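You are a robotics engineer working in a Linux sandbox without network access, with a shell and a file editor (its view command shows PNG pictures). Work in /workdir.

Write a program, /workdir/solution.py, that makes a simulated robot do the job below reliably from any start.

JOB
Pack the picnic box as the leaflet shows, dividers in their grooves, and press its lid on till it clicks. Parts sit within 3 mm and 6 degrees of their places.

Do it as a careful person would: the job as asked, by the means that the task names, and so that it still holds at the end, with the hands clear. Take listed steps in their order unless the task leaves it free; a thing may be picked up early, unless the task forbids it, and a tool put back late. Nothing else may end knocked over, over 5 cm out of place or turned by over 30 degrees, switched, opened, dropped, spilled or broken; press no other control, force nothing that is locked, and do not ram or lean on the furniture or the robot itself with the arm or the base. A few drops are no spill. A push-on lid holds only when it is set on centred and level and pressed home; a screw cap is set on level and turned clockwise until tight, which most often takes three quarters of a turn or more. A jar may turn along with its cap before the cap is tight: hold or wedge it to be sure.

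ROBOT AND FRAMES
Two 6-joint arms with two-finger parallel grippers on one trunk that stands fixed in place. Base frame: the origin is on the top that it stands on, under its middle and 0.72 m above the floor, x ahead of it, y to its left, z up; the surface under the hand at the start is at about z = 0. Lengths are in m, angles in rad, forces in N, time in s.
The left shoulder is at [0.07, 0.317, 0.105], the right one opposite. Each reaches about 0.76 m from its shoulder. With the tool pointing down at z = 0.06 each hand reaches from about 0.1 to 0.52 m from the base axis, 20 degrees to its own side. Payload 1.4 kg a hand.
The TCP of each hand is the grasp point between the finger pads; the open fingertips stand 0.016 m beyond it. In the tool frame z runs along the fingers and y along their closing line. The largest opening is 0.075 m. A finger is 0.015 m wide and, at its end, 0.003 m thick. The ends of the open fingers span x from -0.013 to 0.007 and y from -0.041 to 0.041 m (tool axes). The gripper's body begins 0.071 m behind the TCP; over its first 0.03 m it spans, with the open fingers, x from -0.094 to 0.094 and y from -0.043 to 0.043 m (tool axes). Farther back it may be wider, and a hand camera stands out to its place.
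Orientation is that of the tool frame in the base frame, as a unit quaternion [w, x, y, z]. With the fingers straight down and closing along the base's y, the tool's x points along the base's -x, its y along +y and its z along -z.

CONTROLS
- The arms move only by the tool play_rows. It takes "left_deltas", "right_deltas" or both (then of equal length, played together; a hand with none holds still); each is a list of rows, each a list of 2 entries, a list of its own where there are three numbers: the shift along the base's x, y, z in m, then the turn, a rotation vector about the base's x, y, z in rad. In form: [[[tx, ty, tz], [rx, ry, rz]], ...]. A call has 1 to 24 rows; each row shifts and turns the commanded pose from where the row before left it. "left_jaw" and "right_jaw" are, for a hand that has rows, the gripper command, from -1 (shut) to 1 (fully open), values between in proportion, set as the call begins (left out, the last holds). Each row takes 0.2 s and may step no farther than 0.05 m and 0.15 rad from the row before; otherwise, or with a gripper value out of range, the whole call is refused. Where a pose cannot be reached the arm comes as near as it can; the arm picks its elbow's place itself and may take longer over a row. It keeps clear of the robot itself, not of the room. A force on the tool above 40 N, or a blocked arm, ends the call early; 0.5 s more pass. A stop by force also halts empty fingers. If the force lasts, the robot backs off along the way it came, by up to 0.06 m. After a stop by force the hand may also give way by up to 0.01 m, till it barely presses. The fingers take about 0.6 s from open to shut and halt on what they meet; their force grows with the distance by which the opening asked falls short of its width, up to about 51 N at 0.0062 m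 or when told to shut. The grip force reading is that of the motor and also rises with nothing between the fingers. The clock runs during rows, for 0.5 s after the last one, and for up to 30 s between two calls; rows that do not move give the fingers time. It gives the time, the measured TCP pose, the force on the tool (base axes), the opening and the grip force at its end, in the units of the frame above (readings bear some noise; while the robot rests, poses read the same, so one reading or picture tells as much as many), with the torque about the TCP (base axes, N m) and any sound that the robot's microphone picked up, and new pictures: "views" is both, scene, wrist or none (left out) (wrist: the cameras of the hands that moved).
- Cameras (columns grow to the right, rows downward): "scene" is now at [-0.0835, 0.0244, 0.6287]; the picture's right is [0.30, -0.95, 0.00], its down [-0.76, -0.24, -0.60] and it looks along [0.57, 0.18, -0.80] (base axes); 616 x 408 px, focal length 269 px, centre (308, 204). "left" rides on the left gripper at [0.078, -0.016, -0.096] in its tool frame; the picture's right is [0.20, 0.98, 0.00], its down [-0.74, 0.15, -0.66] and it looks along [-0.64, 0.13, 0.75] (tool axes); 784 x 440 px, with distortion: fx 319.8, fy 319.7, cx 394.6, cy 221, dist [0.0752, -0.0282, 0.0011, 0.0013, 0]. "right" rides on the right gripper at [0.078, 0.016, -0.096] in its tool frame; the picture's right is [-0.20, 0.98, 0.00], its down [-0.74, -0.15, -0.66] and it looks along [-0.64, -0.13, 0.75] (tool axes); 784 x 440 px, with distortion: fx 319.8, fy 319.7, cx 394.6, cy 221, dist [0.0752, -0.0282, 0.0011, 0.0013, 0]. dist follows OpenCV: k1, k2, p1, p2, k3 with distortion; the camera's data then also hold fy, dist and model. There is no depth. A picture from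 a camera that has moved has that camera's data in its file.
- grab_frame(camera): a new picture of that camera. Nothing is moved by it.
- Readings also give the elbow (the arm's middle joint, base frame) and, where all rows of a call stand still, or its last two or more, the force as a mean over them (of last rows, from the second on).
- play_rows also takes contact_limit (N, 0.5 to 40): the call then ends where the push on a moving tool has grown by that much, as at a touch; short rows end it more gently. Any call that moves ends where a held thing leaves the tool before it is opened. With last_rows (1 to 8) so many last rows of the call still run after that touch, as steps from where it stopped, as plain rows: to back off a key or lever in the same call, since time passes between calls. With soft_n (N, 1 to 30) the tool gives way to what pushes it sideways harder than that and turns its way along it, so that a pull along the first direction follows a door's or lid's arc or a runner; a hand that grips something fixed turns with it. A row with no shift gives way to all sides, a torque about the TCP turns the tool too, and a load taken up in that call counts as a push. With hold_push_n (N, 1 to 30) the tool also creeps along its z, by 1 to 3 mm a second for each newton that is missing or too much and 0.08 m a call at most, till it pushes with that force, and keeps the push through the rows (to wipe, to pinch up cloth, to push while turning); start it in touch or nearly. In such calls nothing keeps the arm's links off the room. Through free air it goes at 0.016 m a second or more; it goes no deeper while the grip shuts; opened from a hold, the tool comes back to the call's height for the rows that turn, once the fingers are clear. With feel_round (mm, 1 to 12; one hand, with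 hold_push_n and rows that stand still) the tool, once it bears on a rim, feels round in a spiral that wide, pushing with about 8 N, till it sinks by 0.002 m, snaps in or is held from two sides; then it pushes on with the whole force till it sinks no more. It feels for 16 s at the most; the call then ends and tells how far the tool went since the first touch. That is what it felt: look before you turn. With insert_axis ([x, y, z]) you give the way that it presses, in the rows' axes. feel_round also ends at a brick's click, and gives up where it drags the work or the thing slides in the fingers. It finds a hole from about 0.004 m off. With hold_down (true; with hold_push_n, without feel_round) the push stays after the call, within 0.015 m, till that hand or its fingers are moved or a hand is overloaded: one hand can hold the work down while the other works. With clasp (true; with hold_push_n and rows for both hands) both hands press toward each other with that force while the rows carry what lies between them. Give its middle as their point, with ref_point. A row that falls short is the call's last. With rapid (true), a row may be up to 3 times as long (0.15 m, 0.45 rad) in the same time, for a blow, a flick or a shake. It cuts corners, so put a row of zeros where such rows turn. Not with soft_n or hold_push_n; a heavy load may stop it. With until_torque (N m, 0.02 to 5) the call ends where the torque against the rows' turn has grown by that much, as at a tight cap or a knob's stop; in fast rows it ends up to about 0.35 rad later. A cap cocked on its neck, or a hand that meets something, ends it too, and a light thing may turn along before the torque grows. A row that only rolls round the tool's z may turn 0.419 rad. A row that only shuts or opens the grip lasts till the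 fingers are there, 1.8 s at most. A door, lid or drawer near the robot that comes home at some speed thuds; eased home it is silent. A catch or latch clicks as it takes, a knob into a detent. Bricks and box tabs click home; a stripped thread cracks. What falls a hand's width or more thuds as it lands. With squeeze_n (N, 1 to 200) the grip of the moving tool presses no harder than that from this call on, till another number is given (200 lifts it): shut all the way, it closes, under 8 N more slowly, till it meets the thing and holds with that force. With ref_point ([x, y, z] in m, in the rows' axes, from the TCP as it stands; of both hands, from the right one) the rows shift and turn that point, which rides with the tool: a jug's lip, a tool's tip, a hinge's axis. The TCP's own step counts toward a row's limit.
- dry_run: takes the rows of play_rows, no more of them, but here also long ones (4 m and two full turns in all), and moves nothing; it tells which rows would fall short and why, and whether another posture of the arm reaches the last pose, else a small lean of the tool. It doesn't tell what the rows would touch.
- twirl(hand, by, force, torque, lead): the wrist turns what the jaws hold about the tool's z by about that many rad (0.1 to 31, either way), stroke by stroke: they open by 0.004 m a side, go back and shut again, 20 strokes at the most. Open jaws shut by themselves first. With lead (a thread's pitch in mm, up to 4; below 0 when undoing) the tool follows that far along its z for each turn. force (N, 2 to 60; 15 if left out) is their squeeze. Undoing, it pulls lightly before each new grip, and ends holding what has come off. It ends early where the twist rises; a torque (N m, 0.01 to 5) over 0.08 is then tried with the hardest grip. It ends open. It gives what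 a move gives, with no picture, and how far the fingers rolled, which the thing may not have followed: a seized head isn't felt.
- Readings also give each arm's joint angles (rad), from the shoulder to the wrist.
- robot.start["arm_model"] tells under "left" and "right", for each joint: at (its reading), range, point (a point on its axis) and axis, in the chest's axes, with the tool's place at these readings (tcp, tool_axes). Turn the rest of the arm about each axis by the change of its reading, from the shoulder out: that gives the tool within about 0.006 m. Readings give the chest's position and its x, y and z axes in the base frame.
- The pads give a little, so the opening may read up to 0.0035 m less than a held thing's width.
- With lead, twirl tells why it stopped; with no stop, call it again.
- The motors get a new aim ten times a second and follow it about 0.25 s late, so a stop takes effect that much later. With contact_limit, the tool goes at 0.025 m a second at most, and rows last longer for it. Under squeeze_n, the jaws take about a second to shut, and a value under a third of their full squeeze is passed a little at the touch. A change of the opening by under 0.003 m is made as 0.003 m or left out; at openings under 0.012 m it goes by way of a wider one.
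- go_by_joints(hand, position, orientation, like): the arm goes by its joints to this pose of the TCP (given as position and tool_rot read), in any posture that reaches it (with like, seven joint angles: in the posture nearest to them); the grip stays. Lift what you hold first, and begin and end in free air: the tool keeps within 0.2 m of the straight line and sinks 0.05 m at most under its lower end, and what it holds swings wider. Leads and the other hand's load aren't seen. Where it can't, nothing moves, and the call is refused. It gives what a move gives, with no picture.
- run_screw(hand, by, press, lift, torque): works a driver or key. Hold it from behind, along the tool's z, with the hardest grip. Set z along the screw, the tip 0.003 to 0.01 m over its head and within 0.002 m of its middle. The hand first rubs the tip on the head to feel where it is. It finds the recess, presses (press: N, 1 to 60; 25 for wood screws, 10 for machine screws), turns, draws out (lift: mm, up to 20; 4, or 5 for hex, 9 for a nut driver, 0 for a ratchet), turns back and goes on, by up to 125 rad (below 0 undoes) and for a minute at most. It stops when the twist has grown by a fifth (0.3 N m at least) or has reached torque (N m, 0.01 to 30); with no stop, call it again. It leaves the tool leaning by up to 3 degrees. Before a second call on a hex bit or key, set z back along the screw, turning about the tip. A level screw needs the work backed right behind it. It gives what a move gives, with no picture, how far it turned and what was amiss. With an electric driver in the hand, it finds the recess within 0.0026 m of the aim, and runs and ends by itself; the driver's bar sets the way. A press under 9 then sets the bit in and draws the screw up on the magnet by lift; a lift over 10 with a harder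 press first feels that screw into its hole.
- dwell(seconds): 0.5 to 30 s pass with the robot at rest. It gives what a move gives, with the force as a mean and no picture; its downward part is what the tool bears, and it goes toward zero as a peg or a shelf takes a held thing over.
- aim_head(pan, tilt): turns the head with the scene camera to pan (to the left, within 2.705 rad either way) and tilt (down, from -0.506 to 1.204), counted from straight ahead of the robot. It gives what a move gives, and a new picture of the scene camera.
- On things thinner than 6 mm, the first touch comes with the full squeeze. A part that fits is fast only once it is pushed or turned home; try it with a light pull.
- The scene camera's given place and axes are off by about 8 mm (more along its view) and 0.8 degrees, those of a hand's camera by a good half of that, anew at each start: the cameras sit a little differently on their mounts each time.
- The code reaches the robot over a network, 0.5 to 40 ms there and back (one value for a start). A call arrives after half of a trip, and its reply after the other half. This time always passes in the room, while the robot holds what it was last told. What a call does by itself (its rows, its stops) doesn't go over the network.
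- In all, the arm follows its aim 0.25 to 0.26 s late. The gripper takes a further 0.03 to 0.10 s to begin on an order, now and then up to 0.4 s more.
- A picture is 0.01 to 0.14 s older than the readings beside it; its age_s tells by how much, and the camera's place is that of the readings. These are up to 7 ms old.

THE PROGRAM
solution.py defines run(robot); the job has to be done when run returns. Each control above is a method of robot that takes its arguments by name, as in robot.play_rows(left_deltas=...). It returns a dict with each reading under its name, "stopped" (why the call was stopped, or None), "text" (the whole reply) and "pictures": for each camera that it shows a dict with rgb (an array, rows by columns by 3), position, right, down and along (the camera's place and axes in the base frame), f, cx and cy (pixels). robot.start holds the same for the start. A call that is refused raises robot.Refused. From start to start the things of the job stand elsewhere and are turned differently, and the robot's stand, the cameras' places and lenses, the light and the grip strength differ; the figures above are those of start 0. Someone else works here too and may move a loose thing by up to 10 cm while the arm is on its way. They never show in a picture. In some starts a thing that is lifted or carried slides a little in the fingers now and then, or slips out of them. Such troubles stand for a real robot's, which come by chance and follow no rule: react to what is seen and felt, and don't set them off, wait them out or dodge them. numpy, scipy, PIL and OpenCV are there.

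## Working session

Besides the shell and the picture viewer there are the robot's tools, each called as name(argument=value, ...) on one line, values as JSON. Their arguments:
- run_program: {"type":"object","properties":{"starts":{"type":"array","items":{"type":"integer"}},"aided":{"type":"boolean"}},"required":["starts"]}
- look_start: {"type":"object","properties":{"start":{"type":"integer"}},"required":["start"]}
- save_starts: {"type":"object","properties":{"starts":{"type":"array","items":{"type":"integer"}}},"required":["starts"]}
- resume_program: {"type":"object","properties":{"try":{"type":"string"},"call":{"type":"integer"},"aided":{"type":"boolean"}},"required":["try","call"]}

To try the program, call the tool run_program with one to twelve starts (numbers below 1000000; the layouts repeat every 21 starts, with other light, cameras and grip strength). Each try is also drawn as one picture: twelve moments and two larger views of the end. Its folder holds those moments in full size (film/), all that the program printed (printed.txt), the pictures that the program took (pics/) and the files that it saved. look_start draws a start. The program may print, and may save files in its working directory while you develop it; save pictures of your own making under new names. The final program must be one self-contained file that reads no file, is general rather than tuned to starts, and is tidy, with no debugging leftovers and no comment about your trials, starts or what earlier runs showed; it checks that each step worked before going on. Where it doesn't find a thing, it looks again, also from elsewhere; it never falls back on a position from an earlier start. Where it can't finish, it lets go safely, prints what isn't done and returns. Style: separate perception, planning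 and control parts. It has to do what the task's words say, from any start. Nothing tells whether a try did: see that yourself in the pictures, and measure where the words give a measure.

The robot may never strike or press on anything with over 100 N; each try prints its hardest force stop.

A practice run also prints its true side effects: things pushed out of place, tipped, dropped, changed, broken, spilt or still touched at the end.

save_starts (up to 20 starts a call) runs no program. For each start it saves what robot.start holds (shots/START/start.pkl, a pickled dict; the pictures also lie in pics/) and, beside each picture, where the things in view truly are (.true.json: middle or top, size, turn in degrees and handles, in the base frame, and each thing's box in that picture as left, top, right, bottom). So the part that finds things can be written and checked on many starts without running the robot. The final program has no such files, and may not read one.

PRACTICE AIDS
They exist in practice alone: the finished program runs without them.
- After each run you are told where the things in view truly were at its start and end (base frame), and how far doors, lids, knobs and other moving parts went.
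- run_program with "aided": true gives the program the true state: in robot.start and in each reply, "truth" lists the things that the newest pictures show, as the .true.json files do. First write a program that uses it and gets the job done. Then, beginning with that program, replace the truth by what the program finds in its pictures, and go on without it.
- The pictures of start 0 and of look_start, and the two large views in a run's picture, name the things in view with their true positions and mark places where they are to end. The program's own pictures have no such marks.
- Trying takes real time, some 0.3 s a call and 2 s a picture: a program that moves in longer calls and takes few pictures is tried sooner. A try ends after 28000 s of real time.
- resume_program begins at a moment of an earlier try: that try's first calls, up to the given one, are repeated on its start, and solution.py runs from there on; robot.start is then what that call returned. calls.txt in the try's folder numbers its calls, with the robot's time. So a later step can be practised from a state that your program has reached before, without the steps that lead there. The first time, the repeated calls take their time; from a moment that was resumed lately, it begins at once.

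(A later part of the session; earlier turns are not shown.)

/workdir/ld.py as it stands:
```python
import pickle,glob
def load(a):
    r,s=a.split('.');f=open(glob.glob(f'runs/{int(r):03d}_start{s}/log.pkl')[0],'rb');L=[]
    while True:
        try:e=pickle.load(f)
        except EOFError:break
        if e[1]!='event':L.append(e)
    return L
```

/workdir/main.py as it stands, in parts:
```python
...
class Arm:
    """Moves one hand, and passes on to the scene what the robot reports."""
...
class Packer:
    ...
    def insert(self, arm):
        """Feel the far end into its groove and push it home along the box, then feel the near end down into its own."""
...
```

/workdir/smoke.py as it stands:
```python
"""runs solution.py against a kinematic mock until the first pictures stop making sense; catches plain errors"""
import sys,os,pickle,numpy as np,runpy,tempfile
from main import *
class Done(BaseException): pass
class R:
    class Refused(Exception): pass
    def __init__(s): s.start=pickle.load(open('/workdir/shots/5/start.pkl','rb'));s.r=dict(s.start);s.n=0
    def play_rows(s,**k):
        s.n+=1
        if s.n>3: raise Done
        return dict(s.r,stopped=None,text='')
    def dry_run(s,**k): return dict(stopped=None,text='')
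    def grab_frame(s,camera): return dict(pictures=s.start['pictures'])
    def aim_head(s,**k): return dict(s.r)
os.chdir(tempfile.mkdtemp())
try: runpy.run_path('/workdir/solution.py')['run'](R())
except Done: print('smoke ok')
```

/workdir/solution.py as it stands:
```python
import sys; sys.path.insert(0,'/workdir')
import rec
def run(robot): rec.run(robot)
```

```bash
cd /workdir; cat src/a_geom.py src/b_parts.py
```

```text
"""Pack the picnic box as its leaflet shows and press the lid on.

The file has five parts: geometry, the catalogue of parts, perception, planning and control.
Poses are 4 x 4 matrices, twists are (shift, turn), and lengths are in metres.
"""
import contextlib
import copy
import itertools
from collections import Counter
from dataclasses import dataclass

import cv2
import numpy as np
from scipy.spatial import ConvexHull
from scipy.spatial.transform import Rotation

MM = 1e-3
DEG = np.pi / 180
PRINT = False  #DEV
log = checkpoint = lambda *a: None  #DEV


# ======================================================================================
# Geometry
# ======================================================================================

def norm(v):
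    return np.sqrt((v * v).sum(-1))


def frame(rotation=np.eye(3), position=(0, 0, 0)):
    pose = np.eye(4)
    pose[:3, :3], pose[:3, 3] = rotation, position
    return pose


def shift(x=0.0, y=0.0, z=0.0):
    return frame(position=(x, y, z))


def turn(axis, angle):
    """Turn about the axis 0, 1 or 2; an array of angles gives an array of poses."""
    i, j = (axis + 1) % 3, (axis + 2) % 3
    pose = np.tile(np.eye(4), np.shape(angle) + (1, 1))
    pose[..., i, i] = pose[..., j, j] = np.cos(angle)
    pose[..., j, i], pose[..., i, j] = np.sin(angle), -np.sin(angle)
    return pose


def inverse(pose):
    return np.linalg.inv(pose)


def carry(pose, points):
    return points @ np.swapaxes(pose[..., :3, :3], -1, -2) + pose[..., None, :3, 3]


def rotvec(rotation):
    return Rotation.from_matrix(rotation).as_rotvec()


def twisted(twist):
    return frame(cv2.Rodrigues(np.array(twist[3:], float))[0], twist[:3])


def twist_of(pose):
    return np.r_[pose[:3, 3], rotvec(pose[:3, :3])]


def step_between(start, end):
    """Shift and turn, in the outer axes, that lead from one pose to the other."""
    return np.r_[end[:3, 3] - start[:3, 3], rotvec(end[:3, :3] @ start[:3, :3].T)]


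def stepped(pose, step):
    return frame(twisted(step)[:3, :3] @ pose[:3, :3], pose[:3, 3] + step[:3])


def adjoint(pose):
    rotation = pose[:3, :3]
    out = np.zeros((6, 6))
    out[:3, :3] = out[3:, 3:] = rotation
    out[:3, 3:] = np.cross(pose[:3, 3], rotation.T).T
    return out


def spread(shifts, turns):
    """Standard deviations of a twist, given in millimetres and degrees."""
    return np.r_[np.ones(3) * shifts * MM, np.ones(3) * turns * DEG]


# ======================================================================================
# Catalogue: the robot's build, the parts, and the plan on the leaflet
# ======================================================================================

# Hue in degrees, saturation (below 0 for cool hues) and value, as (none, full, full, none) bounds.
PAINTS = {
    "mat": (None, (-0.6, -0.45, 0.2, 0.33), (0.15, 0.25, 0.85, 1.0)),
    "paper": (None, (-0.3, -0.2, 0.25, 0.38), (0.4, 0.55, 2, 3)),
    "rice": (None, (-0.3, -0.2, 0.36, 0.5), (0.3, 0.45, 2, 3)),
    "grey": (None, (-0.6, -0.4, 0.5, 1.0), (-1, 0, 0.33, 0.48)),
    "dark": (None, None, (-1, 0, 0.2, 0.32)),
    "yellow": ((31, 37, 58, 66), (0.5, 0.68, 2, 3), (0.12, 0.22, 2, 3)),
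    "rim": ((25, 33, 60, 75), (0.12, 0.5, 2, 3), (0.2, 0.32, 2, 3)),
    "orange": ((12, 18, 29, 34), (0.62, 0.76, 2, 3), (0.15, 0.28, 2, 3)),
    "red": ((-20, -10, 12, 19), (0.5, 0.64, 2, 3), (0.1, 0.2, 2, 3)),
    "pink": ((-30, -15, 14, 23), (0.15, 0.25, 0.56, 0.68), (0.14, 0.28, 2, 3)),
    "lime": ((55, 63, 90, 105), (0.25, 0.38, 0.8, 0.95), (0.1, 0.2, 2, 3)),
    "green": ((58, 68, 125, 140), (0.35, 0.52, 2, 3), (0.06, 0.12, 0.65, 0.85)),
    "teal": ((140, 150, 180, 190), (-3, -2, -0.45, -0.3), (0.08, 0.15, 0.7, 0.9)),
    "blue": ((180, 195, 235, 250), (-3, -2, -0.28, -0.15), (0.05, 0.1, 0.55, 0.7)),
}
SHADES = {"rice": 1, "dark": -1, "grey": -1, "blue": -1}    # paints that are lighter or darker than what lies round them
MAT_COLOUR = np.array([150.0, 160.0, 160.0])


class Solid:
    """A convex piece, stacked from rounded rectangles (z, half x, half y, corner[, x, y]) in mm.

    With a wall it is hollow and open at the top. Its faces across y mirror their background, and so
    show no outline, when they are seen at a sine below its gloss.
    """

    def __init__(self, paint, layers, wall=0.0, at=(0, 0), capped=False, gloss=0.0):
        self.paint, self.wall, self.capped, self.gloss = paint, wall * MM, capped, gloss
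        self.layers = np.array([(*row, *at)[:6] for row in layers], float) * MM
        angle = np.concatenate([np.linspace(k, k + 1, 9) for k in range(4)]) * np.pi / 2
        side = np.repeat([(1, 1), (-1, 1), (-1, -1), (1, -1)], 9, axis=0)
        ring = np.c_[np.cos(angle), np.sin(angle)]
        points = np.vstack([np.c_[side * (hx - r, hy - r) + ring * r + (x, y), np.full(36, z)]
                            for z, hx, hy, r, x, y in self.layers])
        hull = ConvexHull(points)
        self.points = points[hull.vertices]
        self.planes = np.unique(hull.equations.round(6), axis=0)
        self.low, self.high = points.min(0), points.max(0)
        self.centre, self.radius = (self.low + self.high) / 2, norm(self.high - self.low) / 2
        face, corner = np.nonzero(hull.neighbors > np.arange(len(hull.neighbors))[:, None])
        edges = points[hull.simplices[face[:, None], (corner[:, None] + (1, 2)) % 3]]
        sides = hull.equations[np.c_[face, hull.neighbors[face, corner]], :3]
        twist = (np.cross(sides[:, 0], sides[:, 1]) * (edges[:, 1] - edges[:, 0])).sum(1)
        sides[twist < 0] = sides[twist < 0, ::-1]
        self.edges, self.sides = edges[abs(twist) > 1e-8], sides[abs(twist) > 1e-8]
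        z, hx, hy, r = layers[-1][:4]
        inset = wall - max(self.high[0] / MM - hx, 0)
        self.mouth = Solid(paint, [(z - k, hx - inset, hy - inset, r - inset) for k in (0.5, 0.4)]) if wall else None

    def warped(self, warp):
        """A copy for the eye, deformed by an affine map."""
        other, back = copy.copy(self), inverse(warp)
        other.points, other.edges = carry(warp, self.points), carry(warp, self.edges)
        other.sides, other.planes = self.sides @ back[:3, :3], self.planes @ back
        other.mouth = self.mouth and self.mouth.warped(warp)
        return other

    def distance(self, points):
        """Signed distance of points from the surface."""
        z = points[..., 2]
        hx, hy, r, x, y = (np.interp(z, self.layers[:, 0], c) for c in self.layers.T[1:])
        side = _corner_distance(abs(points[..., 0] - x) - hx + r, abs(points[..., 1] - y) - hy + r) - r
        if self.wall:
            side = abs(side + self.wall / 2) - self.wall / 2
        return _corner_distance(side, np.maximum(z - self.high[2], self.low[2] - z))

    def blocks(self, eye, points, margin):
        """Which sight lines from the eye to the points pass through this piece."""
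        room = margin - self.planes[:, :3] @ eye - self.planes[:, 3]
        rate = (points - eye) @ self.planes[:, :3].T
        with np.errstate(divide="ignore", invalid="ignore"):
            reach = room / rate
        enter = np.where(rate < 0, reach, 0).max(1)
        hit = enter < np.where(rate > 0, reach, 1).min(1).clip(max=1)
        if self.wall:
            entry = eye + (points - eye) * enter[:, None]
            hit &= self.distance(entry) < 2 * margin + 0.5 * MM
        return hit


def _corner_distance(a, b):
    return np.hypot(a.clip(0), b.clip(0)) + np.maximum(a, b).clip(max=0)


def block(paint, hx, hy, low, high, corner=0.0, edge=0.0, **more):
    """A box or cylinder whose top and bottom edges are rounded by edge."""
    arc = [(edge * (1 - np.cos(a)), edge * (1 - np.sin(a))) for a in np.linspace(0, np.pi / 2, 4 if edge else 1)]
    rows = [(low + up, cut) for up, cut in arc] + [(high - up, cut) for up, cut in arc[::-1]]
    return Solid(paint, [(z, hx - cut, hy - cut, max(corner - cut, 0)) for z, cut in rows], **more)


def lathe(paint, profile, **more):
    return Solid(paint, [(z, r, r, r) for z, r in profile], **more)


@dataclass(eq=False)
class Kind:
    """A sort of thing. Its origin is the middle of its foot; a flat one is held across its y axis."""
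    name: str
    solids: list
    is_round: bool = False
    topples: tuple = ()     # angles about its y axis at which it can also rest
    bites: tuple = ()       # heights in mm at which the pads may take it, the best first
    squeeze: float = 0.0    # grip force in N; soft food has none set, and is held by a slight dent

    def __post_init__(self):
        self.points = np.vstack([s.points for s in self.solids])
        self.half = self.points.max(0)[:2]
        self.height = self.points[:, 2].max()
        self.middle = np.array([0, 0, self.height / 2])
        self.radius = norm(self.points - self.middle).max()
        self.small = self.radius < 35 * MM
        self.mark = max(self.solids, key=lambda s: (s.paint in PAINTS, s.high[2]))    # the piece it is spotted by


def divider(name, paint, half):
    layers = [(0, half, 1.4, 0), (21.2, half, 1.4, 0), (34, half - 11.9, 1.4, 0)]
    return Kind(name, [Solid(paint, layers, gloss=0.4)], bites=(22, 26), squeeze=40)


def cup(name, paint):
    flutes, floor = lathe("clear", [(0, 17), (23, 22.4)], wall=1.5), lathe("floor", [(0.5, 16), (1.5, 16)])
    return Kind(name, [lathe(paint, [(0, 18), (22.7, 23.3)], wall=1.1), flutes, floor], True, bites=(14, 18), squeeze=4)


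def cake(name, paint):
    profile = [(0, 12.5), (1, 13.4), (5, 14.3), (12, 14.9), (20, 14.6), (25, 14), (28, 12.6), (30, 10.2), (31, 4)]
    return Kind(name, [lathe(paint, profile)], True, (90,), (17, 22, 24, 25.5))


def lid_rim():
    """Four bars, each the hull of the skirt that goes over the box and the flange that rests on it."""
    section = [(0, 0, 1.5), (6, 0, 5.6), (8.2, 0, 5.6), (9, 1.2, 5.6)]
    bars = []
    for side in (-1, 1):
        bars.append(Solid("rim", [(z, 96.7, (b - a) / 2, 0, 0, side * (72.7 - (a + b) / 2)) for z, a, b in section]))
        bars.append(Solid("rim", [(z, (b - a) / 2, 70.9, 0, side * (98.9 - (a + b) / 2), 0) for z, a, b in section]))
    return bars


# Pieces painted "plain" or "floor" hide what lies behind them but are not fitted; "clear" ones are only obstacles.
MAT = Kind("mat", [block("mat", 400, 150, 0, 6)])
LEAFLET = Kind("leaflet", [block("paper", 209, 1, 0, 297)])
RACK = Kind("rack", [block("plain", 102, 42, 0, 12)])
CLOTH = Kind("cloth", [block("clear", 65, 65, 0, 45, 65, 20)], True)
RIBS = [(89.6, 19, 2.4, 4.5), (-89.6, 19, 2.4, 4.5), (16, 12.2, 4.5, 2.8), (16, -63.5, 4.5, 2.5)]
BOX = Kind("box", [block("yellow", 95, 69, 0, 26, 5, 1, wall=3), block("floor", 91, 65, 1, 4)]
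           + [block("clear", hx, hy, 3, 25, at=(x, y)) for x, y, hx, hy in RIBS])
LID = Kind("lid", [block("yellow", 25, 8, 30.8, 49, 3.2, 3.2), *lid_rim(), block("clear", 96, 70, 9, 31)],
           bites=(40, 43), squeeze=45)
LONG_DIVIDER, SHORT_DIVIDER = divider("long divider", "green", 91.5), divider("short divider", "orange", 41)
ROLL = Kind("roll", [block("dark", 17.9, 17.9, 0, 30, 17.9, 0.4, capped=True), lathe("rice", [(29.9, 16.9), (30, 16.9)])],
            True, (90,), (17, 21, 23, 25))
BLUE_CUP, RED_CUP = cup("blue cup", "blue"), cup("red cup", "red")
PINK_CAKE, GREEN_CAKE = cake("pink cake", "pink"), cake("green cake", "lime")
OMELETTE = Kind("omelette", [block("yellow", 9.55, 21.1, 0, 29, 5, 4.8)], False, (90,), (16, 20, 23))
BOTTLE = Kind("bottle", [lathe("dark", [(0, 9.2), (1.1, 10.3), (26, 10.3), (28, 8)]),
                         lathe("red", [(28, 6.9), (38, 6.9), (39, 6)])], True, (90,), (18, 22), 10)
TRUNK = [block("clear", 55, 55, 0, 50, 55), block("clear", 28, 28, 0, 600, 28)]
FOOT = [block("clear", 64, 64, 0, 150, 64), block("clear", 45, 105, 0, 15)]
FLOOR, CUP_FLOOR = 4 * MM, 4 * MM
DIVIDERS, CAKES = (LONG_DIVIDER, SHORT_DIVIDER), (PINK_CAKE, GREEN_CAKE)
RACK_FLOOR = 9 * MM
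AROUND_MAT = np.mgrid[-0.45:0.46:0.03, -0.3:0.19:0.03, 0.02:0.03].reshape(3, -1).T     # where parts are looked for

# The leaflet, in its order: (part, place along and across the box in mm, turn in degrees).
PLAN = [(LONG_DIVIDER, 0, 19, 0), (SHORT_DIVIDER, 16, -24.5, 90),
        (ROLL, -63, 43.5, 0), (ROLL, -21, 43.5, 0), (ROLL, 21, 43.5, 0), (ROLL, 63, 43.5, 0),
        (BLUE_CUP, -64, -25, 0), (RED_CUP, -13, -25, 0), (PINK_CAKE, -64, -25, 0), (GREEN_CAKE, -13, -25, 0),
        (OMELETTE, 32.3, -25, 0), (OMELETTE, 54.2, -25, 0), (BOTTLE, 79.5, -25, 0)]

# A finger's section along the tool's z, in mm: (z, back x, front x, inner y, outer y).
FINGER = np.array([(-62, -92, 7, 3.2, 24), (-47, -64, 7, 3.3, 23), (-32.4, -48, 5.7, 2.1, 16.9),
                   (-11.5, -29, 5.7, 0.7, 8), (2, -16.5, 5.7, -0.1, 5.5), (15.8, -3.2, 5.7, -0.1, 2.8)])
PALM = block("plain", 50, 46, -95, -62, at=(-45, 0))
LIMBS = [(1, block("plain", 33, 33, -50, 200, 33)), (1, block("plain", 50, 50, 170, 310, 50)),       # (link, piece)
         (2, block("plain", 50, 50, -50, 290, 50)), (3, block("plain", 60, 60, -110, 50, 60)),
         (5, block("plain", 90, 50, -110, 0, 20, at=(-70, 0)))]
OPEN = 75 * MM
BITE = np.array([-1.3, 0, 10.5]) * MM   # the spot on the pads that is brought to a part


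def finger_solids(width):
    solids = []
    for side in (-1, 1):
        rows = [(z, (front - back) / 2, (outer - inner) / 2, 0, (front + back) / 2,
                 side * (outer + inner + width / MM) / 2) for z, back, front, inner, outer in FINGER]
        solids += [Solid("grey" if low[0] > -40 else "plain", (low, high)) for low, high in zip(rows, rows[1:])]
    return solids + [PALM]


HANDS = ("left", "right")
DOWN = frame(np.diag([-1.0, 1.0, -1.0]))


class Linkage:
    """The kinematics of one arm; all methods also take stacks of poses or joint angles."""

    AXES = (2, 1, 1, 1, 0, 2)
    LOW = np.array([-2.5, -1.535, 0.45, -1.535, -1.535, -2.059])
    HIGH = np.array([2.5, 2.059, 3.054, 1.535, 1.535, 2.059])
    SHOULDER, UPPER, FORE, BEND, WRIST = (0.02, 0, 0.105), 0.264, 0.2522, 0.24, 0.074
    SPAN = 0.511
    TOOL = DOWN @ shift(0.0446, 0, 0.166)

    def __init__(self, model):
        self.base = np.r_[model["point"][0][:2], 0.0]

    def links(self, joints):
        angles = np.moveaxis(joints - (0, 0, self.BEND, np.pi - self.BEND, 0, 0), -1, 0)
        offsets = (self.base, self.SHOULDER, (0, 0, self.UPPER), (0, 0, self.FORE), (0, 0, -self.WRIST), (0, 0, 0))
        moves = [shift(*offset) @ turn(axis, angle) for offset, axis, angle in zip(offsets, self.AXES, angles)]
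        return list(itertools.accumulate(moves, np.matmul))

    def tool(self, joints):
        return self.links(joints)[-1] @ self.TOOL

    def _planar(self, pose):
        """The arm's swing, the wrist's pose and pitch in the arm's plane, and the forearm's end from the shoulder."""
        wrist = pose @ inverse(self.TOOL)
        x, y, z = np.moveaxis(wrist[..., :3, 3] - self.base, -1, 0)
        swing = np.arctan2(y, x)
        rest = turn(2, -swing) @ wrist
        pitch = np.arctan2(rest[..., 0, 2], rest[..., 2, 2])
        out = np.hypot(x, y) + self.WRIST * np.sin(pitch) - self.SHOULDER[0]
        return swing, rest, pitch, out, z + self.WRIST * np.cos(pitch) - self.SHOULDER[2]

    def overreach(self, pose):
        """The level shift that brings a pose near enough for the elbow to stay bent."""
        swing, _, _, out, up = self._planar(pose)
        excess = (out - np.sqrt((self.SPAN ** 2 - up ** 2).clip(0))).clip(0)
        return -excess[..., None] * np.stack([np.cos(swing), np.sin(swing), 0 * swing], -1)

    def joints(self, pose):
        swing, rest, pitch, out, up = self._planar(pose)
        cosine = (out ** 2 + up ** 2 - self.UPPER ** 2 - self.FORE ** 2) / (2 * self.UPPER * self.FORE)
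        bend = np.arccos(np.clip(cosine, -1, 1))
        lean = np.arctan2(out, up) - np.arctan2(self.FORE * np.sin(bend), self.UPPER + self.FORE * np.cos(bend))
        elbow = bend + self.BEND
        return np.stack([swing, lean, elbow, np.pi + pitch - lean - elbow, -np.arcsin(rest[..., 1, 2].clip(-1, 1)),
                         np.arctan2(rest[..., 1, 0], rest[..., 1, 1])], -1)

    def slack(self, pose):
        """The least distance of a joint from its limit at this pose; below 0 when out of reach."""
        joints = self.joints(pose)
        return np.minimum(joints - self.LOW, self.HIGH - joints).min(-1)
```

```bash
cd /workdir; cat src/e_plan.py
```

```text
# ======================================================================================
# Planning
# ======================================================================================

IMPOSSIBLE = 1e3


def _gripper_cloud():
    """Points on a shut gripper, and the side that each moves to as it opens."""
    points = []
    for z in (15.8, 14, 12, 10, 8, 5.5, 3, 0, -4, -8, -13, -19, -26, -35, -47, -55):
        back, front, inner, outer = (np.interp(z, FINGER[:, 0], column) for column in FINGER.T[1:])
        across = np.linspace(back, front, 4 if z > -10 else 5)
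        points += [(x, side * outer, z, side) for side in (-1, 1) for x in across]
        points += [(x, side * inner, z, side) for side in (-1, 1) for x in (back, front)]
    points += [(x, y, z, 0) for x in (-94, -45, 10) for y in (-62, -25, 25, 62) for z in (-58, -95)]
    points += [(x, y, z, 0) for x, z in ((35, -125), (68, -96), (86, -89), (102, -108), (-80, -166)) for y in (-27, 0, 27)]
    points = np.array(points, float)
    return points[:, :3] * MM, points[:, 3:] * (0, 1, 0)


GRIPPER, GRIPPER_SIDES = _gripper_cloud()
PADS = (abs(GRIPPER[:, 1]) < 1 * MM) & (GRIPPER[:, 2] > -15 * MM)


def gripper_points(width):
    return GRIPPER + GRIPPER_SIDES * np.reshape(width, np.shape(width) + (1, 1)) / 2


def load_points(hand):
    """Points on a gripper and on what it holds, in the tool's frame."""
    held = [carry(hand.held.local, hand.held.kind.points)] if hand.held else []
    return np.vstack([gripper_points(hand.width), *held])


def clearance(points, obstacles, enough, floor=True):
    """For each set of points, the distance to the table or the nearest (solid, pose)."""
    flat = points.reshape(-1, 3)
    room = np.minimum(flat[:, 2], enough) if floor else np.full(len(flat), enough)
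    low, high = flat.min(0), flat.max(0)
    for solid, pose in obstacles:
        centre = pose[:3, :3] @ solid.centre + pose[:3, 3]
        extent = abs(pose[:3, :3]) @ (solid.high - solid.low) / 2 + enough
        if (centre + extent > low).all() and (centre - extent < high).all():
            near = np.flatnonzero(flat[:, 2] < centre[2] + extent[2])
            near = near[(abs(flat[near, :2] - centre[:2]) < extent[:2]).all(1)]
            room[near] = np.minimum(room[near], solid.distance(carry(inverse(pose), flat[near])))
    return room.reshape(points.shape[:-1]).min(-1)


@dataclass(eq=False)
class Grip:
    """A way of holding a part: the tool's pose in the part's frame, up to the part's symmetry."""
    tool: np.ndarray
    width: float
    span: float     # the width as the open fingers pass it
    cost: float
    final: bool     # whether the part may go into the box held like this


def spins(kind):
    return turn(2, np.arange(0, 360, 10 if kind.is_round else 180) * DEG)


def grips(kind):
    """Steep grips for the box, flat ones for a long reach, and ones from the side for a toppled thing."""
    if kind in DIVIDERS:
        ways = itertools.product((0, 10, 20), (0,), kind.bites, (0,), (0,))
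    elif kind is LID:
        ways = [*itertools.product((-15, 0, 10, 20, 30, 40), (0,), kind.bites, (0, 90), (0,)),
                *itertools.product((47, 54, 59, 63), (0, -15), kind.bites, (0, -15, 15), (0,)),
                *itertools.product((47, 54, 59, 63), (0,), kind.bites, (90, 78, 102), (0,))]
    else:
        sides = (0,) if kind.is_round else (0, 90)
        ways = [*itertools.product((-44, -36, -15, 0, 10, 20, 30, 40), (0,), kind.bites, sides, (0,)),
                *itertools.product((47, 53, 57, 62, 68), (0, -5, -9)[:3 * kind.is_round or 1], kind.bites[-2:], sides, (0,)),
                *itertools.product((47, 54), (0,), kind.bites[:1], (0,), (0, -14, 14)),
                *itertools.product((-90, -70, 70, 90), (0,), kind.bites[:len(kind.topples)], (0,), (0,))]
    found = []
    for pitch, offset, bite, side, roll in ways:
        tool = (shift(offset * MM, 0, bite * MM) @ turn(2, side * DEG) @ turn(0, roll * DEG) @ turn(1, -pitch * DEG)
                @ DOWN @ shift(*-BITE))
        skew = abs((side + 45) % 90 - 45)
        width = 2 * kind.solids[0].high[0 if side > 45 else 1]
        cost = 0.15 * kind.bites.index(bite) + 0.3 * (side > 45) + 0.1 * (abs(roll) + skew) + abs(offset) * 0.15 * kind.small
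        final = not side and not roll and -20 < pitch <= (40 if kind.small else 20)
        found.append(Grip(tool, width, width + 0.6 * MM * skew, cost, final))
    return found


@dataclass
class Move:
    """One pick and set-down: the hand, its pose in the part's frame, and the part's next resting pose."""
    hand: Hand
    tool: np.ndarray
    width: float
    opening: float
    spot: np.ndarray = None     # None for the part's place in the box


class Planner:
    """Chooses hands, grips, stops on the way and routes."""

    def __init__(self, scene):
        self.scene = scene
        self.hands = list(scene.hands.values())
        self.barred = []    # (hand, tool pose) that the robot would not reach

    def place(self, thing):
        """Where the leaflet puts a thing, in the base frame."""
        if thing.kind is LID:
            return self.scene.box.pose @ shift(z=20 * MM)
        kind, u, v, angle = PLAN[self.scene.parts.index(thing)]
        level = FLOOR + CUP_FLOOR * (kind in CAKES)
        return self.scene.box.pose @ shift(u * MM, v * MM, level) @ turn(2, angle * DEG)

    def delivery(self, thing):
        """Where a thing is let go: just above its place, and for a cake halfway towards the middle of its cup."""
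        pose = shift(z=0.5 * MM) @ self.place(thing)
        if thing.kind in CAKES:
            cup = self.scene.parts[self.scene.parts.index(thing) - len(CAKES)]
            pose[:2, 3] += (cup.middle - self.place(cup)[:3, 3])[:2] / 2
        return pose

    def stands(self, thing):
        """Two slanting poses in which a divider can be stood on the box's floor, clear of the grooves."""
        middle = self.scene.box.pose @ shift(0 if thing.kind is LONG_DIVIDER else -40 * MM, -24.5 * MM, FLOOR)
        along = heading(self.place(thing)) - heading(middle)
        return [middle @ turn(2, along + slant * DEG) for slant in (-22, 22)]

    def misfit(self, thing):
        """How far a thing is from its place, as a share of what is allowed."""
        if thing.lost or thing.parent is not self.scene.box:
            return np.inf
        kind, off = thing.kind, inverse(self.place(thing)) @ thing.pose
        cosine = off[2, 2] if kind.is_round else (abs(np.diag(off)[:3]).sum() - 1) / 2
        shares = [norm(carry(off, kind.middle[None])[0] - kind.middle) / (3 * MM), np.arccos(min(cosine, 1)) / (6 * DEG)]
        if not kind.small:
            shares.append(abs(carry(off, kind.points)[:, 2] - kind.points[:, 2]).max() / (3.5 * MM))
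        return max(shares)

    def error(self, thing):  #DEV
        off = inverse(self.place(thing)) @ thing.pose  #DEV
        off = off @ turn(2, -heading(off) if thing.kind.is_round else np.pi * (off[0, 0] < 0))  #DEV
        return np.r_[(carry(off, thing.kind.middle[None])[0] - thing.kind.middle) / MM, rotvec(off[:3, :3]) / DEG]  #DEV
  #DEV
    def next_part(self):
        """The first part in the leaflet's order that is not yet packed; of like parts, the nearest goes first."""
        parts = self.scene.parts
        first = next((thing for thing in parts if not thing.packed), None)
        if first is None or first.parent:
            return first
        nearest = min((thing for thing in parts if thing.kind is first.kind and not thing.parent),
                      key=lambda t: np.inf if t.lost else min(norm(t.middle - hand.linkage.base) for hand in self.hands))
        i, j = parts.index(first), parts.index(nearest)
        parts[i], parts[j] = nearest, first
        return nearest

    def cruise(self):
        """A height above everything on the table but the leaflet."""
        lid = self.scene.lid
        return (90 if lid.parent is self.scene.box else 68) * MM

    def obstacles(self, *but):
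        poses = [(t, t.pose) for t in self.scene.things if t.known and t not in but and not isinstance(t.parent, Hand)]
        fixed = [(solid, np.eye(4)) for solid in TRUNK]
        fixed += [(solid, shift(*hand.linkage.base)) for solid in FOOT for hand in self.hands]
        return [(solid, pose) for thing, pose in poses for solid in thing.solids] + fixed

    def _slack(self, hand, poses):
        """How far a hand's joints keep from their limits at true poses; none where the robot has declined to go."""
        slack = hand.linkage.slack(hand.reading_for(poses, rounds=1))
        for barred in (pose for owner, pose in self.barred if owner is hand):
            alike = (poses * barred)[..., :3, :3].sum((-1, -2)) > 1 + 2 * np.cos(12 * DEG)
            slack[alike & (norm(poses[..., :3, 3] - barred[:3, 3]) < 0.02)] = 0
        return slack

    def _rate(self, thing, pose, tools, widths, gap, tolerance=-0.2 * MM):
        """Cost per hand of each tool pose (part's frame) on a thing at a pose, and the room it leaves."""
        poses = pose @ tools
        slack = np.array([np.minimum(self._slack(hand, poses), self._slack(hand, raised(hand, poses, 0.045)) + 0.03)
                          for hand in self.hands])
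        room = np.full(slack.shape[1:], -1.0)
        usable = slack.max(0) > 0.04
        if usable.any():
            own = [(solid, pose) for solid in thing.solids[1:] if thing.kind is LID]
            widths = np.broadcast_to(widths, usable.shape)[usable]
            shut = gripper_points(np.maximum(widths - 5 * MM, 0.75 * widths))[:, PADS]
            points = carry(poses[usable], np.hstack([gripper_points(widths + 2 * gap), shut]))
            room[usable] = clearance(points, self.obstacles(thing) + own, 10 * MM)
        elbow = np.array([hand.linkage.joints(poses)[..., 2] for hand in self.hands])
        cost = (np.exp(-(slack.clip(0) - 0.04) / 0.12) + 1.5 * np.exp(-(elbow.clip(0.5) - 0.5) / 0.25)
                + 2 * np.exp(-room.clip(-2 * MM) / (1.5 * MM)) + 3 * (1 + poses[..., 2, 2]))
        return np.where((slack > 0.04) & (room > -tolerance), cost, IMPOSSIBLE), room

    def choose(self, thing, prefer=None):
        """The best next move for a thing, straight into the box or by way of a free spot; None if there is none."""
        kind, options = thing.kind, grips(thing.kind)
        tools = spins(kind) @ np.array([grip.tool for grip in options])[:, None]
        spans = np.array([[grip.span] for grip in options])
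        own = np.array([grip.cost for grip in options])
        final = np.array([grip.final for grip in options])

        def rate(pose):
            return self._rate(thing, pose, tools, spans, 3.5 * MM)[0].min(-1)

        put = np.full((2, len(options)), IMPOSSIBLE)
        put[:, final] = self._rate(thing, self.delivery(thing), tools[final], spans[final], 1.5 * MM)[0].min(-1)
        gap = (1.5 if thing.parent and kind.small else 3.5) * MM
        pick, room = self._rate(thing, thing.pose, tools, spans, gap)
        if prefer:
            kept = inverse(thing.pose) @ prefer[1]
            pick += 0.5 * (3 - (tools[..., :3, :3] * kept[:3, :3]).sum((-1, -2))).clip(max=0.6)
            pick[1 - self.hands.index(prefer[0])] += 1
        take = pick.min(-1) + own
        plans = [(take + put, None)]
        if kind not in DIVIDERS and 2.8 < plans[0][0].min() and take.min() < IMPOSSIBLE:
            for standing, leaning, lying in self._stops(thing):
                upright = rate(standing)
                onward = (upright + own + put).min() + 1
                plans.append((take + upright + onward, standing))
                if min(total.min() for total, _ in plans) >= IMPOSSIBLE:
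                    plans += [(take + rate(pose) + onward + 1, pose) for pose in leaning]
                    for pose in lying:
                        there = rate(pose)
                        plans.append((take + there + (there + own + upright).min() + onward + 3, pose))
        total, spot = min(plans, key=lambda plan: plan[0].min())
        if total.min() >= IMPOSSIBLE:
            return None
        hand, index = np.unravel_index(total.argmin(), total.shape)
        grip, spin = options[index], pick[hand, index].argmin()
        gap += np.clip(room[index, spin] / 2, 0, 4.5 * MM)
        move = Move(self.hands[hand], tools[index, spin], grip.width, min(grip.span + 2 * gap, OPEN), spot)
        move.cost = total.min(), room[index, spin]  #DEV
        return move

    def _stops(self, thing):
        """Poses at free spots: each an upright one, ones that keep the thing's lean, and ones that leave it lying."""
        kind, lean = thing.kind, np.arccos(min(abs(thing.pose[2, 2]), 1))
        for spot in self._free_spots(thing):
            turned = [resting(kind, turn(2, yaw) @ thing.pose, spot[:3, 3]) for yaw in np.arange(12) * 30 * DEG]
            for k in range(1 if kind.is_round else 6):
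                leaning = turned if k == 0 and 3 * DEG < lean < 35 * DEG else []
                yield spot @ turn(2, k * 30 * DEG), leaning, turned if k == 0 and lean >= 35 * DEG else []

    def refuge(self, hand, width):
        """A free spot at which the held thing can be set down as it is held; None if there is none."""
        stops = list(self._stops(hand.held))
        poses = [stop[0] for stop in stops] + [pose for stop in stops for pose in stop[1] + stop[2]]
        return next((pose for pose in poses if self.set_down(hand, pose, width)), None)

    def vacant(self, thing, pose):
        return clearance(carry(pose, thing.kind.points), self.obstacles(thing, self.scene.mat), 5 * MM, floor=False) > 2 * MM

    def _free_spots(self, thing):
        """Bare, level places to set a thing down: one handy for each arm, and one that both reach."""
        grid = np.stack(np.meshgrid(np.arange(-0.4, 0.4, 0.015), np.arange(-0.27, 0.13, 0.015), [0.0]), -1)
        points = carry(self.scene.mat.pose, grid.reshape(-1, 3))
        inside = self.scene.on_mat(points)
        size = thing.kind.radius if thing.kind.small else norm(thing.kind.half)
        room = clearance(points[:, None] + (0, 0, 0.017), self.obstacles(thing, self.scene.mat), 0.2, floor=False) - size
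        level = (abs(inside) > size + 5 * MM) if thing.kind.small else inside > 0.07
        reach = np.array([norm(points - hand.linkage.base) for hand in self.hands])
        crowding = 2 * np.exp(-room / 0.025) + IMPOSSIBLE * ~(level & (room > 8 * MM)) + 0.3 * (inside < 0)
        awkward = ((reach - 0.33) / 0.13) ** 2
        points[:, 2] = MAT.height * (inside > 0)
        costs = [crowding + extra for extra in (*awkward, awkward.mean(0))]
        picks = dict.fromkeys(cost.argmin() for cost in costs if cost.min() < 4)
        return [shift(*points[i]) @ turn(2, heading(self.scene.mat.pose)) for i in picks]

    def set_down(self, hand, pose, width):
        """The spin of the held thing at a pose that suits the hand best, its room and its cost; None if none does."""
        thing, options = hand.held, spins(hand.held.kind)
        costs, room = self._rate(thing, pose, options @ inverse(thing.local), width, 1.5 * MM, tolerance=1.5 * MM)
        cost = costs[self.hands.index(hand)]
        return (options[cost.argmin()], room[cost.argmin()], cost.min()) if cost.min() < IMPOSSIBLE else None

    def viewpoint(self, point, across, distance):
        """A hand, and its pose for a look at a point from a distance; the view crosses a direction, if one is given."""
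        tilts, swings, further = (grid.ravel() for grid in np.meshgrid(
            np.arange(0, 67, 11) * DEG, np.arange(-100, 101, 20) * DEG, (0, 0.04, 0.1, 0.2)))
        views = []
        for hand in self.hands:
            x, y, _ = point - hand.linkage.base
            poses = shift(*point) @ turn(2, np.arctan2(y, x)) @ turn(1, -tilts) @ turn(2, swings) @ DOWN
            poses[:, :3, 3] += (0.2 * poses[:, :3, 0] - poses[:, :3, 2]) * (distance + 16 * MM + further)[:, None]
            poses[:, 2, 3] += (self.cruise() - carry(poses, load_points(hand))[..., 2].min(1)).clip(0)
            room = clearance(carry(poses, gripper_points(OPEN)), self.obstacles(), 12 * MM)
            slack = self._slack(hand, poses)
            costs = (np.hypot(x, y) + 0.17 * tilts + 0.05 * abs(swings) + 5 * further + 50 * (12 * MM - room)
                     + (poses[:, :3, 0] @ across) ** 2 + 0.2 * np.exp(-slack.clip(0) / 0.15)
                     + IMPOSSIBLE * ((slack < 0.06) | (room < 2 * MM)))
            views.append((costs.min(), hand, poses[costs.argmin()]))
        return min(views, key=lambda view: view[0])[1:]

    def beats(self, thing):
        """Points to search from close by: where a thing's paint was seen from afar, then where least has been seen."""
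        scene, points = self.scene, []
        for hint in scene.hints.pop(thing.kind, [])[::-1]:
            taken = points + [t.middle for t in scene.parts if t.sure]
            if all(norm((hint - point)[:2]) > 0.025 for point in taken):
                points.append(hint)
        near = norm(AROUND_MAT[:, None] - AROUND_MAT) < 0.08
        for k in range(18 * scene.mat.known):
            if k % 2 and points:
                yield points.pop(0)
                continue
            cells = carry(scene.mat.pose, AROUND_MAT)
            reach = np.min([norm(cells - hand.linkage.base) for hand in self.hands], 0)
            odds = scene.unsearched * (reach > 0.08) * (reach < 0.78) * (norm(cells) > 0.08)
            best = (odds * (near @ odds)).argmax()
            scene.unsearched[near[best]] *= 0.4
            yield cells[best]

    def parking(self, hand, point=np.zeros(3)):
        """A pose out of the way, close to the arm's foot; swung well aside if the other arm has to reach near there."""
        outward = np.sign(hand.linkage.base[1]) * (65 if norm(point - hand.linkage.base) < 0.22 else 15) * DEG
        return shift(*hand.linkage.base) @ turn(2, outward) @ shift(0.28 if hand.held is self.scene.lid else 0.2, 0, 0.15) @ DOWN

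    def crowds(self, idle, busy, point):
        """Whether an idle hand stands near the line on which the other arm reaches for a point."""
        line = np.linspace(busy.linkage.base, point, 12)
        here = idle.pose[:3, 3]
        return norm((line - here)[:, :2]).min() < 0.3 and norm(here - self.parking(idle, point)[:3, 3]) > 0.04

    def route(self, hand, start, goal):
        """Readings along a free way between two readings, clear of the table's things and the leaflet."""
        linkage, obstacles = hand.linkage, self.obstacles()
        cloud = load_points(hand)
        first, last = linkage.joints(start), linkage.joints(goal)
        share = np.linspace(0, 1, 41)
        straight = linkage.tool(first + (last - first) * share[:, None])
        true = hand.pose @ inverse(hand.reading)
        lowest = carry(true @ straight, cloud)[..., 2].min(1)
        bulge = np.sin(share * np.pi).clip(0) ** 0.7
        sag = (np.minimum(np.interp(share, (0, 1), lowest[[0, -1]]), self.cruise()) - lowest).clip(0)
        detours = np.array(list(itertools.product(*[(0, -0.05, 0.05, -0.12, 0.12)] * 2, (0, 0.02, 0.05))))
        best = None
        for detour in detours[norm(detours).argsort(kind="stable")]:
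            way = straight.copy()
            way[:, :3, 3] += np.outer(sag, (0, 0, 1)) + np.outer(bulge, detour)
            room = clearance(carry(true @ way, cloud), obstacles, 15 * MM)
            merit = room.min() - min(room[0], room[-1]) - (linkage.slack(way[1:-1]).min() < 0.005)
            if best is None or merit > best[0]:
                best = merit, way
            if merit > -1 * MM:
                break
        return best[1]


def raised(hand, poses, height):
    """Tool poses lifted by a height, and drawn in as far as a stretched arm needs for that."""
    lifted = shift(z=height) @ poses
    lifted[..., :3, 3] += hand.linkage.overreach(lifted @ inverse(poses) @ hand.reading_for(poses, rounds=1))
    return lifted
```

```bash
cd /workdir; python3 jw.py 22.5 264 280; python3 jw.py 22.14 218 230; cat jw.py; ls runs/021 | head; ls runs | tail -20; cat runs/021/solution.py 2>/dev/null || find runs -path '*021*' -name 'solution.py' | head -1 | xargs cat
```

```text
265 r 7 ask 51.8  w 51.9 F 0.0 z 59  359.5
267 r 6   w 51.9 F 0.1 z 41  361.6
269 r 5   w 51.9 F 0.1 z 42  363.4
271 r 2 ask 36.4 200 w 36.8 F 0.1 z 42  364.8
272 r 2 ask 32.6 200 w 26.1 F 9.2 z 42 stopped in row 2 (right hand): the held thing left 365.6
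273 r 7   w 32.2 F 0.1 z 103  367.6
275 r 24   w 32.2 F 0.0 z 104  373.0
276 r 17   w 32.2 F 0.0 z 103  376.9
278 r 3   w 32.2 F 0.1 z 103  378.5
279 r 1   w 32.2 F 0.1 z 103  379.2
280 r 1   w 32.2 F 0.2 z 103  379.9
219 l 6   w 51.6 F 0.1 z 41  280.3
221 l 2 ask 36.4 200 w 36.6 F 0.0 z 39  281.8
222 l 2 ask 32.6 200 w 32.7 F 0.2 z 40 stopped in row 2 (left hand): the held thing left  282.8
223 l 1   w 33.0 F 0.1 z 40  283.5
224 l 1   w 33.0 F 0.1 z 40  284.2
225 l 2 ask 29.5 200 w 28.2 F 2.7 z 40 stopped in row 2 (left hand): the held thing left  285.2
226 l 7   w 28.2 F 2.9 z 102  287.3
228 l 10   w 28.2 F 3.0 z 100  289.9
230 l 7   w 28.2 F 2.7 z 78  292.4
"""jw.py run first last: jaw commands and readings"""
import sys;from ld import *
a=[int(x) for x in sys.argv[2:]]
for n,nm,kw,q in load(sys.argv[1]):
    if a[0]<=n<=a[1] and nm=='play_rows':
        h='left' if 'left_deltas' in kw else 'right';j=kw.get(h+'_jaw')
        print(n,h[0],len(kw[h+'_deltas']),'ask %.1f'%((j+1)*37.5) if j is not None else '',kw.get('squeeze_n',''),'w %.1f F %.1f'%(q[h+'_grip_width']*1e3,q[h+'_gripper_force']),'z %.0f'%(q[h+'_position'][2]*1e3),(q['stopped'] or '')[:50],q['clock'])
017_start5
018_start13
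018_start4
018_start5
018_start8
019_start13
019_start4
019_start5
019_start8
020_start1
020_start12
020_start14
020_start5
020_start7
020_start8
021_start14
021_start8
022_start1
022_start14
022_start5
import sys; sys.path.insert(0,'/workdir')
import rec, main as M
class Done(Exception): pass
def run(robot):
    old=M.Arm.close
    def close(arm,width,squeeze):
        if squeeze: return old(arm,width,squeeze)
        h=arm.hand.name;R=arm.robot
        def go(w,n,**k):
            r=R.play_rows(**{h+'_deltas':[[[0,0,0],[0,0,0]]]*n,h+'_jaw':2*w/.075-1},**k)
            return '%.1f/%.1f%s'%(r[h+'_grip_width']*1e3,r[h+'_gripper_force'],'!' if r['stopped'] else '')
        a=width-.0042
        print('width',width)
        for nm,w,n,sq in (('direct',a,3,200),('sq3+pos',a,6,3),('sq5+pos',a,6,5),('sq1.5',0,6,1.5)):
            o=[]
            for k in range(4):
                go(width+.014+.001*k,2,squeeze_n=200);o.append(go(w,n,squeeze_n=sq)+'>'+go(w,2))
            print(nm,*o)
        go(width+.016,2,squeeze_n=200)
        raise Done
    M.Arm.close=close
    try: rec.run(robot,only=['roll'])
    except Done: passls: cannot access 'runs/021': No such file or directory
```

```bash
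cd /workdir; cat > a.py <<'E'
from ld import *
L=load('22.5')
for n,nm,kw,q in L:
    if n in (268,270,271,272,273,274,277):
        print(n,nm,[ {k:v for k,v in t.items() if k not in('box',)} for t in q.get('truth',[]) if 'roll' in str(t.get('name'))][:4])
        if n==272: print(q['text'][:900])
E
python3 a.py; cat runs/021_start8/printed.txt runs/021_start14/printed.txt; ls runs/021_start8
```

```text
268 grab_frame [{'name': 'seaweed rice roll', 'centre': [0.23, 0.039, 0.021], 'size': [0.036, 0.036, 0.03], 'yaw': 32.0, 'tilt': 0, 'foot_top_z': [0.006, 0.036]}, {'name': 'seaweed rice roll', 'centre': [0.402, -0.039, 0.025], 'size': [0.036, 0.036, 0.03], 'yaw': -168.0, 'tilt': 0, 'foot_top_z': [0.01, 0.04]}, {'name': 'seaweed rice roll', 'centre': [0.404, -0.083, 0.025], 'size': [0.036, 0.036, 0.03], 'yaw': 173.0, 'tilt': 0, 'foot_top_z': [0.01, 0.04]}, {'name': 'seaweed rice roll', 'centre': [0.404, -0.127, 0.025], 'size': [0.036, 0.036, 0.03], 'yaw': -175.0, 'tilt': 0, 'foot_top_z': [0.01, 0.04]}]
270 grab_frame [{'name': 'seaweed rice roll', 'centre': [0.23, 0.039, 0.021], 'size': [0.036, 0.036, 0.03], 'yaw': 32.0, 'tilt': 0, 'foot_top_z': [0.006, 0.036]}, {'name': 'seaweed rice roll', 'centre': [0.402, -0.039, 0.025], 'size': [0.036, 0.036, 0.03], 'yaw': -168.0, 'tilt': 0, 'foot_top_z': [0.01, 0.04]}, {'name': 'seaweed rice roll', 'centre': [0.404, -0.083, 0.025], 'size': [0.036, 0.036, 0.03], 'yaw': 173.0, 'tilt': 0, 'foot_top_z': [0.01, 0.04]}, {'name': 'seaweed rice roll', 'centre': [0.404, -0.127, 0.025], 'size': [0.036, 0.036, 0.03], 'yaw': -175.0, 'tilt': 0, 'foot_top_z': [0.01, 0.04]}]
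271 play_rows [{'name': 'seaweed rice roll', 'centre': [0.23, 0.039, 0.021], 'size': [0.036, 0.036, 0.03], 'yaw': 32.0, 'tilt': 0, 'foot_top_z': [0.006, 0.036]}, {'name': 'seaweed rice roll', 'centre': [0.402, -0.039, 0.025], 'size': [0.036, 0.036, 0.03], 'yaw': -168.0, 'tilt': 0, 'foot_top_z': [0.01, 0.04]}, {'name': 'seaweed rice roll', 'centre': [0.404, -0.083, 0.025], 'size': [0.036, 0.036, 0.03], 'yaw': 173.0, 'tilt': 0, 'foot_top_z': [0.01, 0.04]}, {'name': 'seaweed rice roll', 'centre': [0.404, -0.127, 0.025], 'size': [0.036, 0.036, 0.03], 'yaw': -175.0, 'tilt': 0, 'foot_top_z': [0.01, 0.04]}]
272 play_rows [{'name': 'seaweed rice roll', 'centre': [0.231, 0.039, 0.021], 'size': [0.036, 0.036, 0.03], 'yaw': 28.0, 'tilt': 0, 'foot_top_z': [0.006, 0.036]}, {'name': 'seaweed rice roll', 'centre': [0.402, -0.039, 0.025], 'size': [0.036, 0.036, 0.03], 'yaw': -168.0, 'tilt': 0, 'foot_top_z': [0.01, 0.04]}, {'name': 'seaweed rice roll', 'centre': [0.404, -0.083, 0.025], 'size': [0.036, 0.036, 0.03], 'yaw': 173.0, 'tilt': 0, 'foot_top_z': [0.01, 0.04]}, {'name': 'seaweed rice roll', 'centre': [0.404, -0.127, 0.025], 'size': [0.036, 0.036, 0.03], 'yaw': -175.0, 'tilt': 0, 'foot_top_z': [0.01, 0.04]}]
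clock: 365.6
left_position: [0.2442, 0.36, 0.1501]
left_tool_rot: [-0.024, -0.108, 0.994, 0.006]
left_wrist_force: [0.3, 0.6, 0.0]
left_mean force: [-0.29, 0.11, 0.15]
left_wrist_torque: [-0.02, -0.01, 0.0]
left_grip_width: 0.0481
left_gripper_force: 0.0
left_joint angles: [-0.283, -0.089, 0.0, 1.82, 1.456, 1.59, -0.066]
left_elbow: [0.0562, 0.2991, 0.3681]
right_position: [0.2361, 0.0295, 0.0416]
right_tool_rot: [0.008, 0.995, -0.099, -0.022]
right_wrist_force: [-0.6, -2.6, 0.1]
right_mean force: [0.13, -0.06, 0.38]
right_wrist_torque: [0.03, -0.02, 0.04]
right_grip_width: 0.0261
right_gripper_force: 9.2
right_joint angles: [1.178, 0.414, 0.0, 1.651, 1.105, 1.534, -1.765]
right_elbow: [0.108, -0.1839, 0.3469]
right joints allow a turn about the tool's z of: [4.014, -0.175]
chest position: [-0.0001, 0.0002, 0.105]
chest axes: [[1.0, 0.0, 0.0], [0.0, 1.0, 0.0], [0.0, 0.0, 1.0]]
head pan, 
273 play_rows [{'name': 'seaweed rice roll', 'centre': [0.231, 0.039, 0.021], 'size': [0.036, 0.036, 0.03], 'yaw': 28.0, 'tilt': 0, 'foot_top_z': [0.006, 0.036]}, {'name': 'seaweed rice roll', 'centre': [0.402, -0.039, 0.025], 'size': [0.036, 0.036, 0.03], 'yaw': -168.0, 'tilt': 0, 'foot_top_z': [0.01, 0.04]}, {'name': 'seaweed rice roll', 'centre': [0.404, -0.083, 0.025], 'size': [0.036, 0.036, 0.03], 'yaw': 173.0, 'tilt': 0, 'foot_top_z': [0.01, 0.04]}, {'name': 'seaweed rice roll', 'centre': [0.404, -0.127, 0.025], 'size': [0.036, 0.036, 0.03], 'yaw': -175.0, 'tilt': 0, 'foot_top_z': [0.01, 0.04]}]
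274 dry_run [{'name': 'seaweed rice roll', 'centre': [0.231, 0.039, 0.021], 'size': [0.036, 0.036, 0.03], 'yaw': 28.0, 'tilt': 0, 'foot_top_z': [0.006, 0.036]}, {'name': 'seaweed rice roll', 'centre': [0.402, -0.039, 0.025], 'size': [0.036, 0.036, 0.03], 'yaw': -168.0, 'tilt': 0, 'foot_top_z': [0.01, 0.04]}, {'name': 'seaweed rice roll', 'centre': [0.404, -0.083, 0.025], 'size': [0.036, 0.036, 0.03], 'yaw': 173.0, 'tilt': 0, 'foot_top_z': [0.01, 0.04]}, {'name': 'seaweed rice roll', 'centre': [0.404, -0.127, 0.025], 'size': [0.036, 0.036, 0.03], 'yaw': -175.0, 'tilt': 0, 'foot_top_z': [0.01, 0.04]}]
277 grab_frame [{'name': 'seaweed rice roll', 'centre': [0.231, 0.039, 0.021], 'size': [0.036, 0.036, 0.03], 'yaw': 28.0, 'tilt': 0, 'foot_top_z': [0.006, 0.036]}, {'name': 'seaweed rice roll', 'centre': [0.402, -0.039, 0.025], 'size': [0.036, 0.036, 0.03], 'yaw': -168.0, 'tilt': 0, 'foot_top_z': [0.01, 0.04]}, {'name': 'seaweed rice roll', 'centre': [0.404, -0.083, 0.025], 'size': [0.036, 0.036, 0.03], 'yaw': 173.0, 'tilt': 0, 'foot_top_z': [0.01, 0.04]}, {'name': 'seaweed rice roll', 'centre': [0.404, -0.127, 0.025], 'size': [0.036, 0.036, 0.03], 'yaw': -175.0, 'tilt': 0, 'foot_top_z': [0.01, 0.04]}]
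width 0.0358
direct 30.7/2.7!>30.7/3.7 30.1/3.7!>30.1/4.3 31.7/2.6!>31.7/2.4 32.0/2.7>32.0/1.7
sq3+pos 30.7/3.6!>30.7/3.3 31.4/2.8!>31.4/2.7 30.4/3.7!>30.4/4.3 30.4/3.4!>30.4/4.2
sq5+pos 24.3/14.6!>31.4/0.1 32.3/0.0>32.3/0.1 32.3/0.1>32.3/0.1 30.4/0.4>30.4/0.2
sq1.5 26.9/1.8>26.9/3.0 25.0/5.1>25.0/5.0 26.6/3.0>26.6/2.9 27.8/1.2>27.8/1.6
width 0.0358
direct 29.7/4.8!>31.5/0.2 31.8/1.0>31.8/0.5 31.8/0.9>31.8/0.4 31.8/1.1>31.8/0.0
sq3+pos 31.2/0.5>31.5/0.9 31.5/1.2>31.5/0.5 32.7/0.1>32.7/0.0 30.9/2.3>30.9/1.9
sq5+pos 32.1/0.1>32.1/0.0 32.1/0.0>32.1/0.0 33.0/0.2>33.0/0.1 31.5/2.1>31.5/2.8
sq1.5 30.9/1.7>27.3/3.4 29.1/2.4>28.8/1.6 30.3/1.6>30.3/2.5 30.6/1.8>30.6/1.1
calls.txt
dev.txt
film
film.png
log.pkl
pics
printed.txt
snap
solution.py
```

```bash
cd /workdir; cat > solution.py <<'E'
import sys; sys.path.insert(0,'/workdir')
import rec, main as M, numpy as np, pickle
class Done(Exception): pass
def run(robot):
    old=M.Arm.close
    def close(arm,width,squeeze):
        if squeeze: return old(arm,width,squeeze)
        h=arm.hand.name;R=arm.robot
        def go(w,n,**k):
            if w is not None: k[h+'_jaw']=2*w/.075-1
            r=R.play_rows(**{h+'_deltas':[[[0,0,0],[0,0,0]]]*n},**k)
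            return (r[h+'_grip_width']*1e3,r[h+'_gripper_force'],bool(r['stopped']),r['clock'])
        S=[(1,None,0),(1,.0008,0),(1.5,None,0),(2,None,0),(2,.0008,0),(1,None,width-.005),(2,None,width-.005),(3,None,0)]
        out=[]
        for k in range(7):
            for i,(sq,pre,ask) in enumerate(S):
                if k<4 and i>4: continue
                a=go(width+.008+.0007*k,1,squeeze_n=200)
                if pre: a=go(width+pre,1)
                b=go(ask,1,squeeze_n=sq);c=go(None,3)
                out.append((k,i,a,b,c));pickle.dump(out,open('exp.pkl','wb'))
        go(width+.016,2,squeeze_n=200)
        raise Done
    M.Arm.close=close
    try: rec.run(robot,only=['roll'],calls=120)
    except Done: pass
E
python3 smoke.py
```

```text
Setback with the roll: it was something else
smoke ok
```

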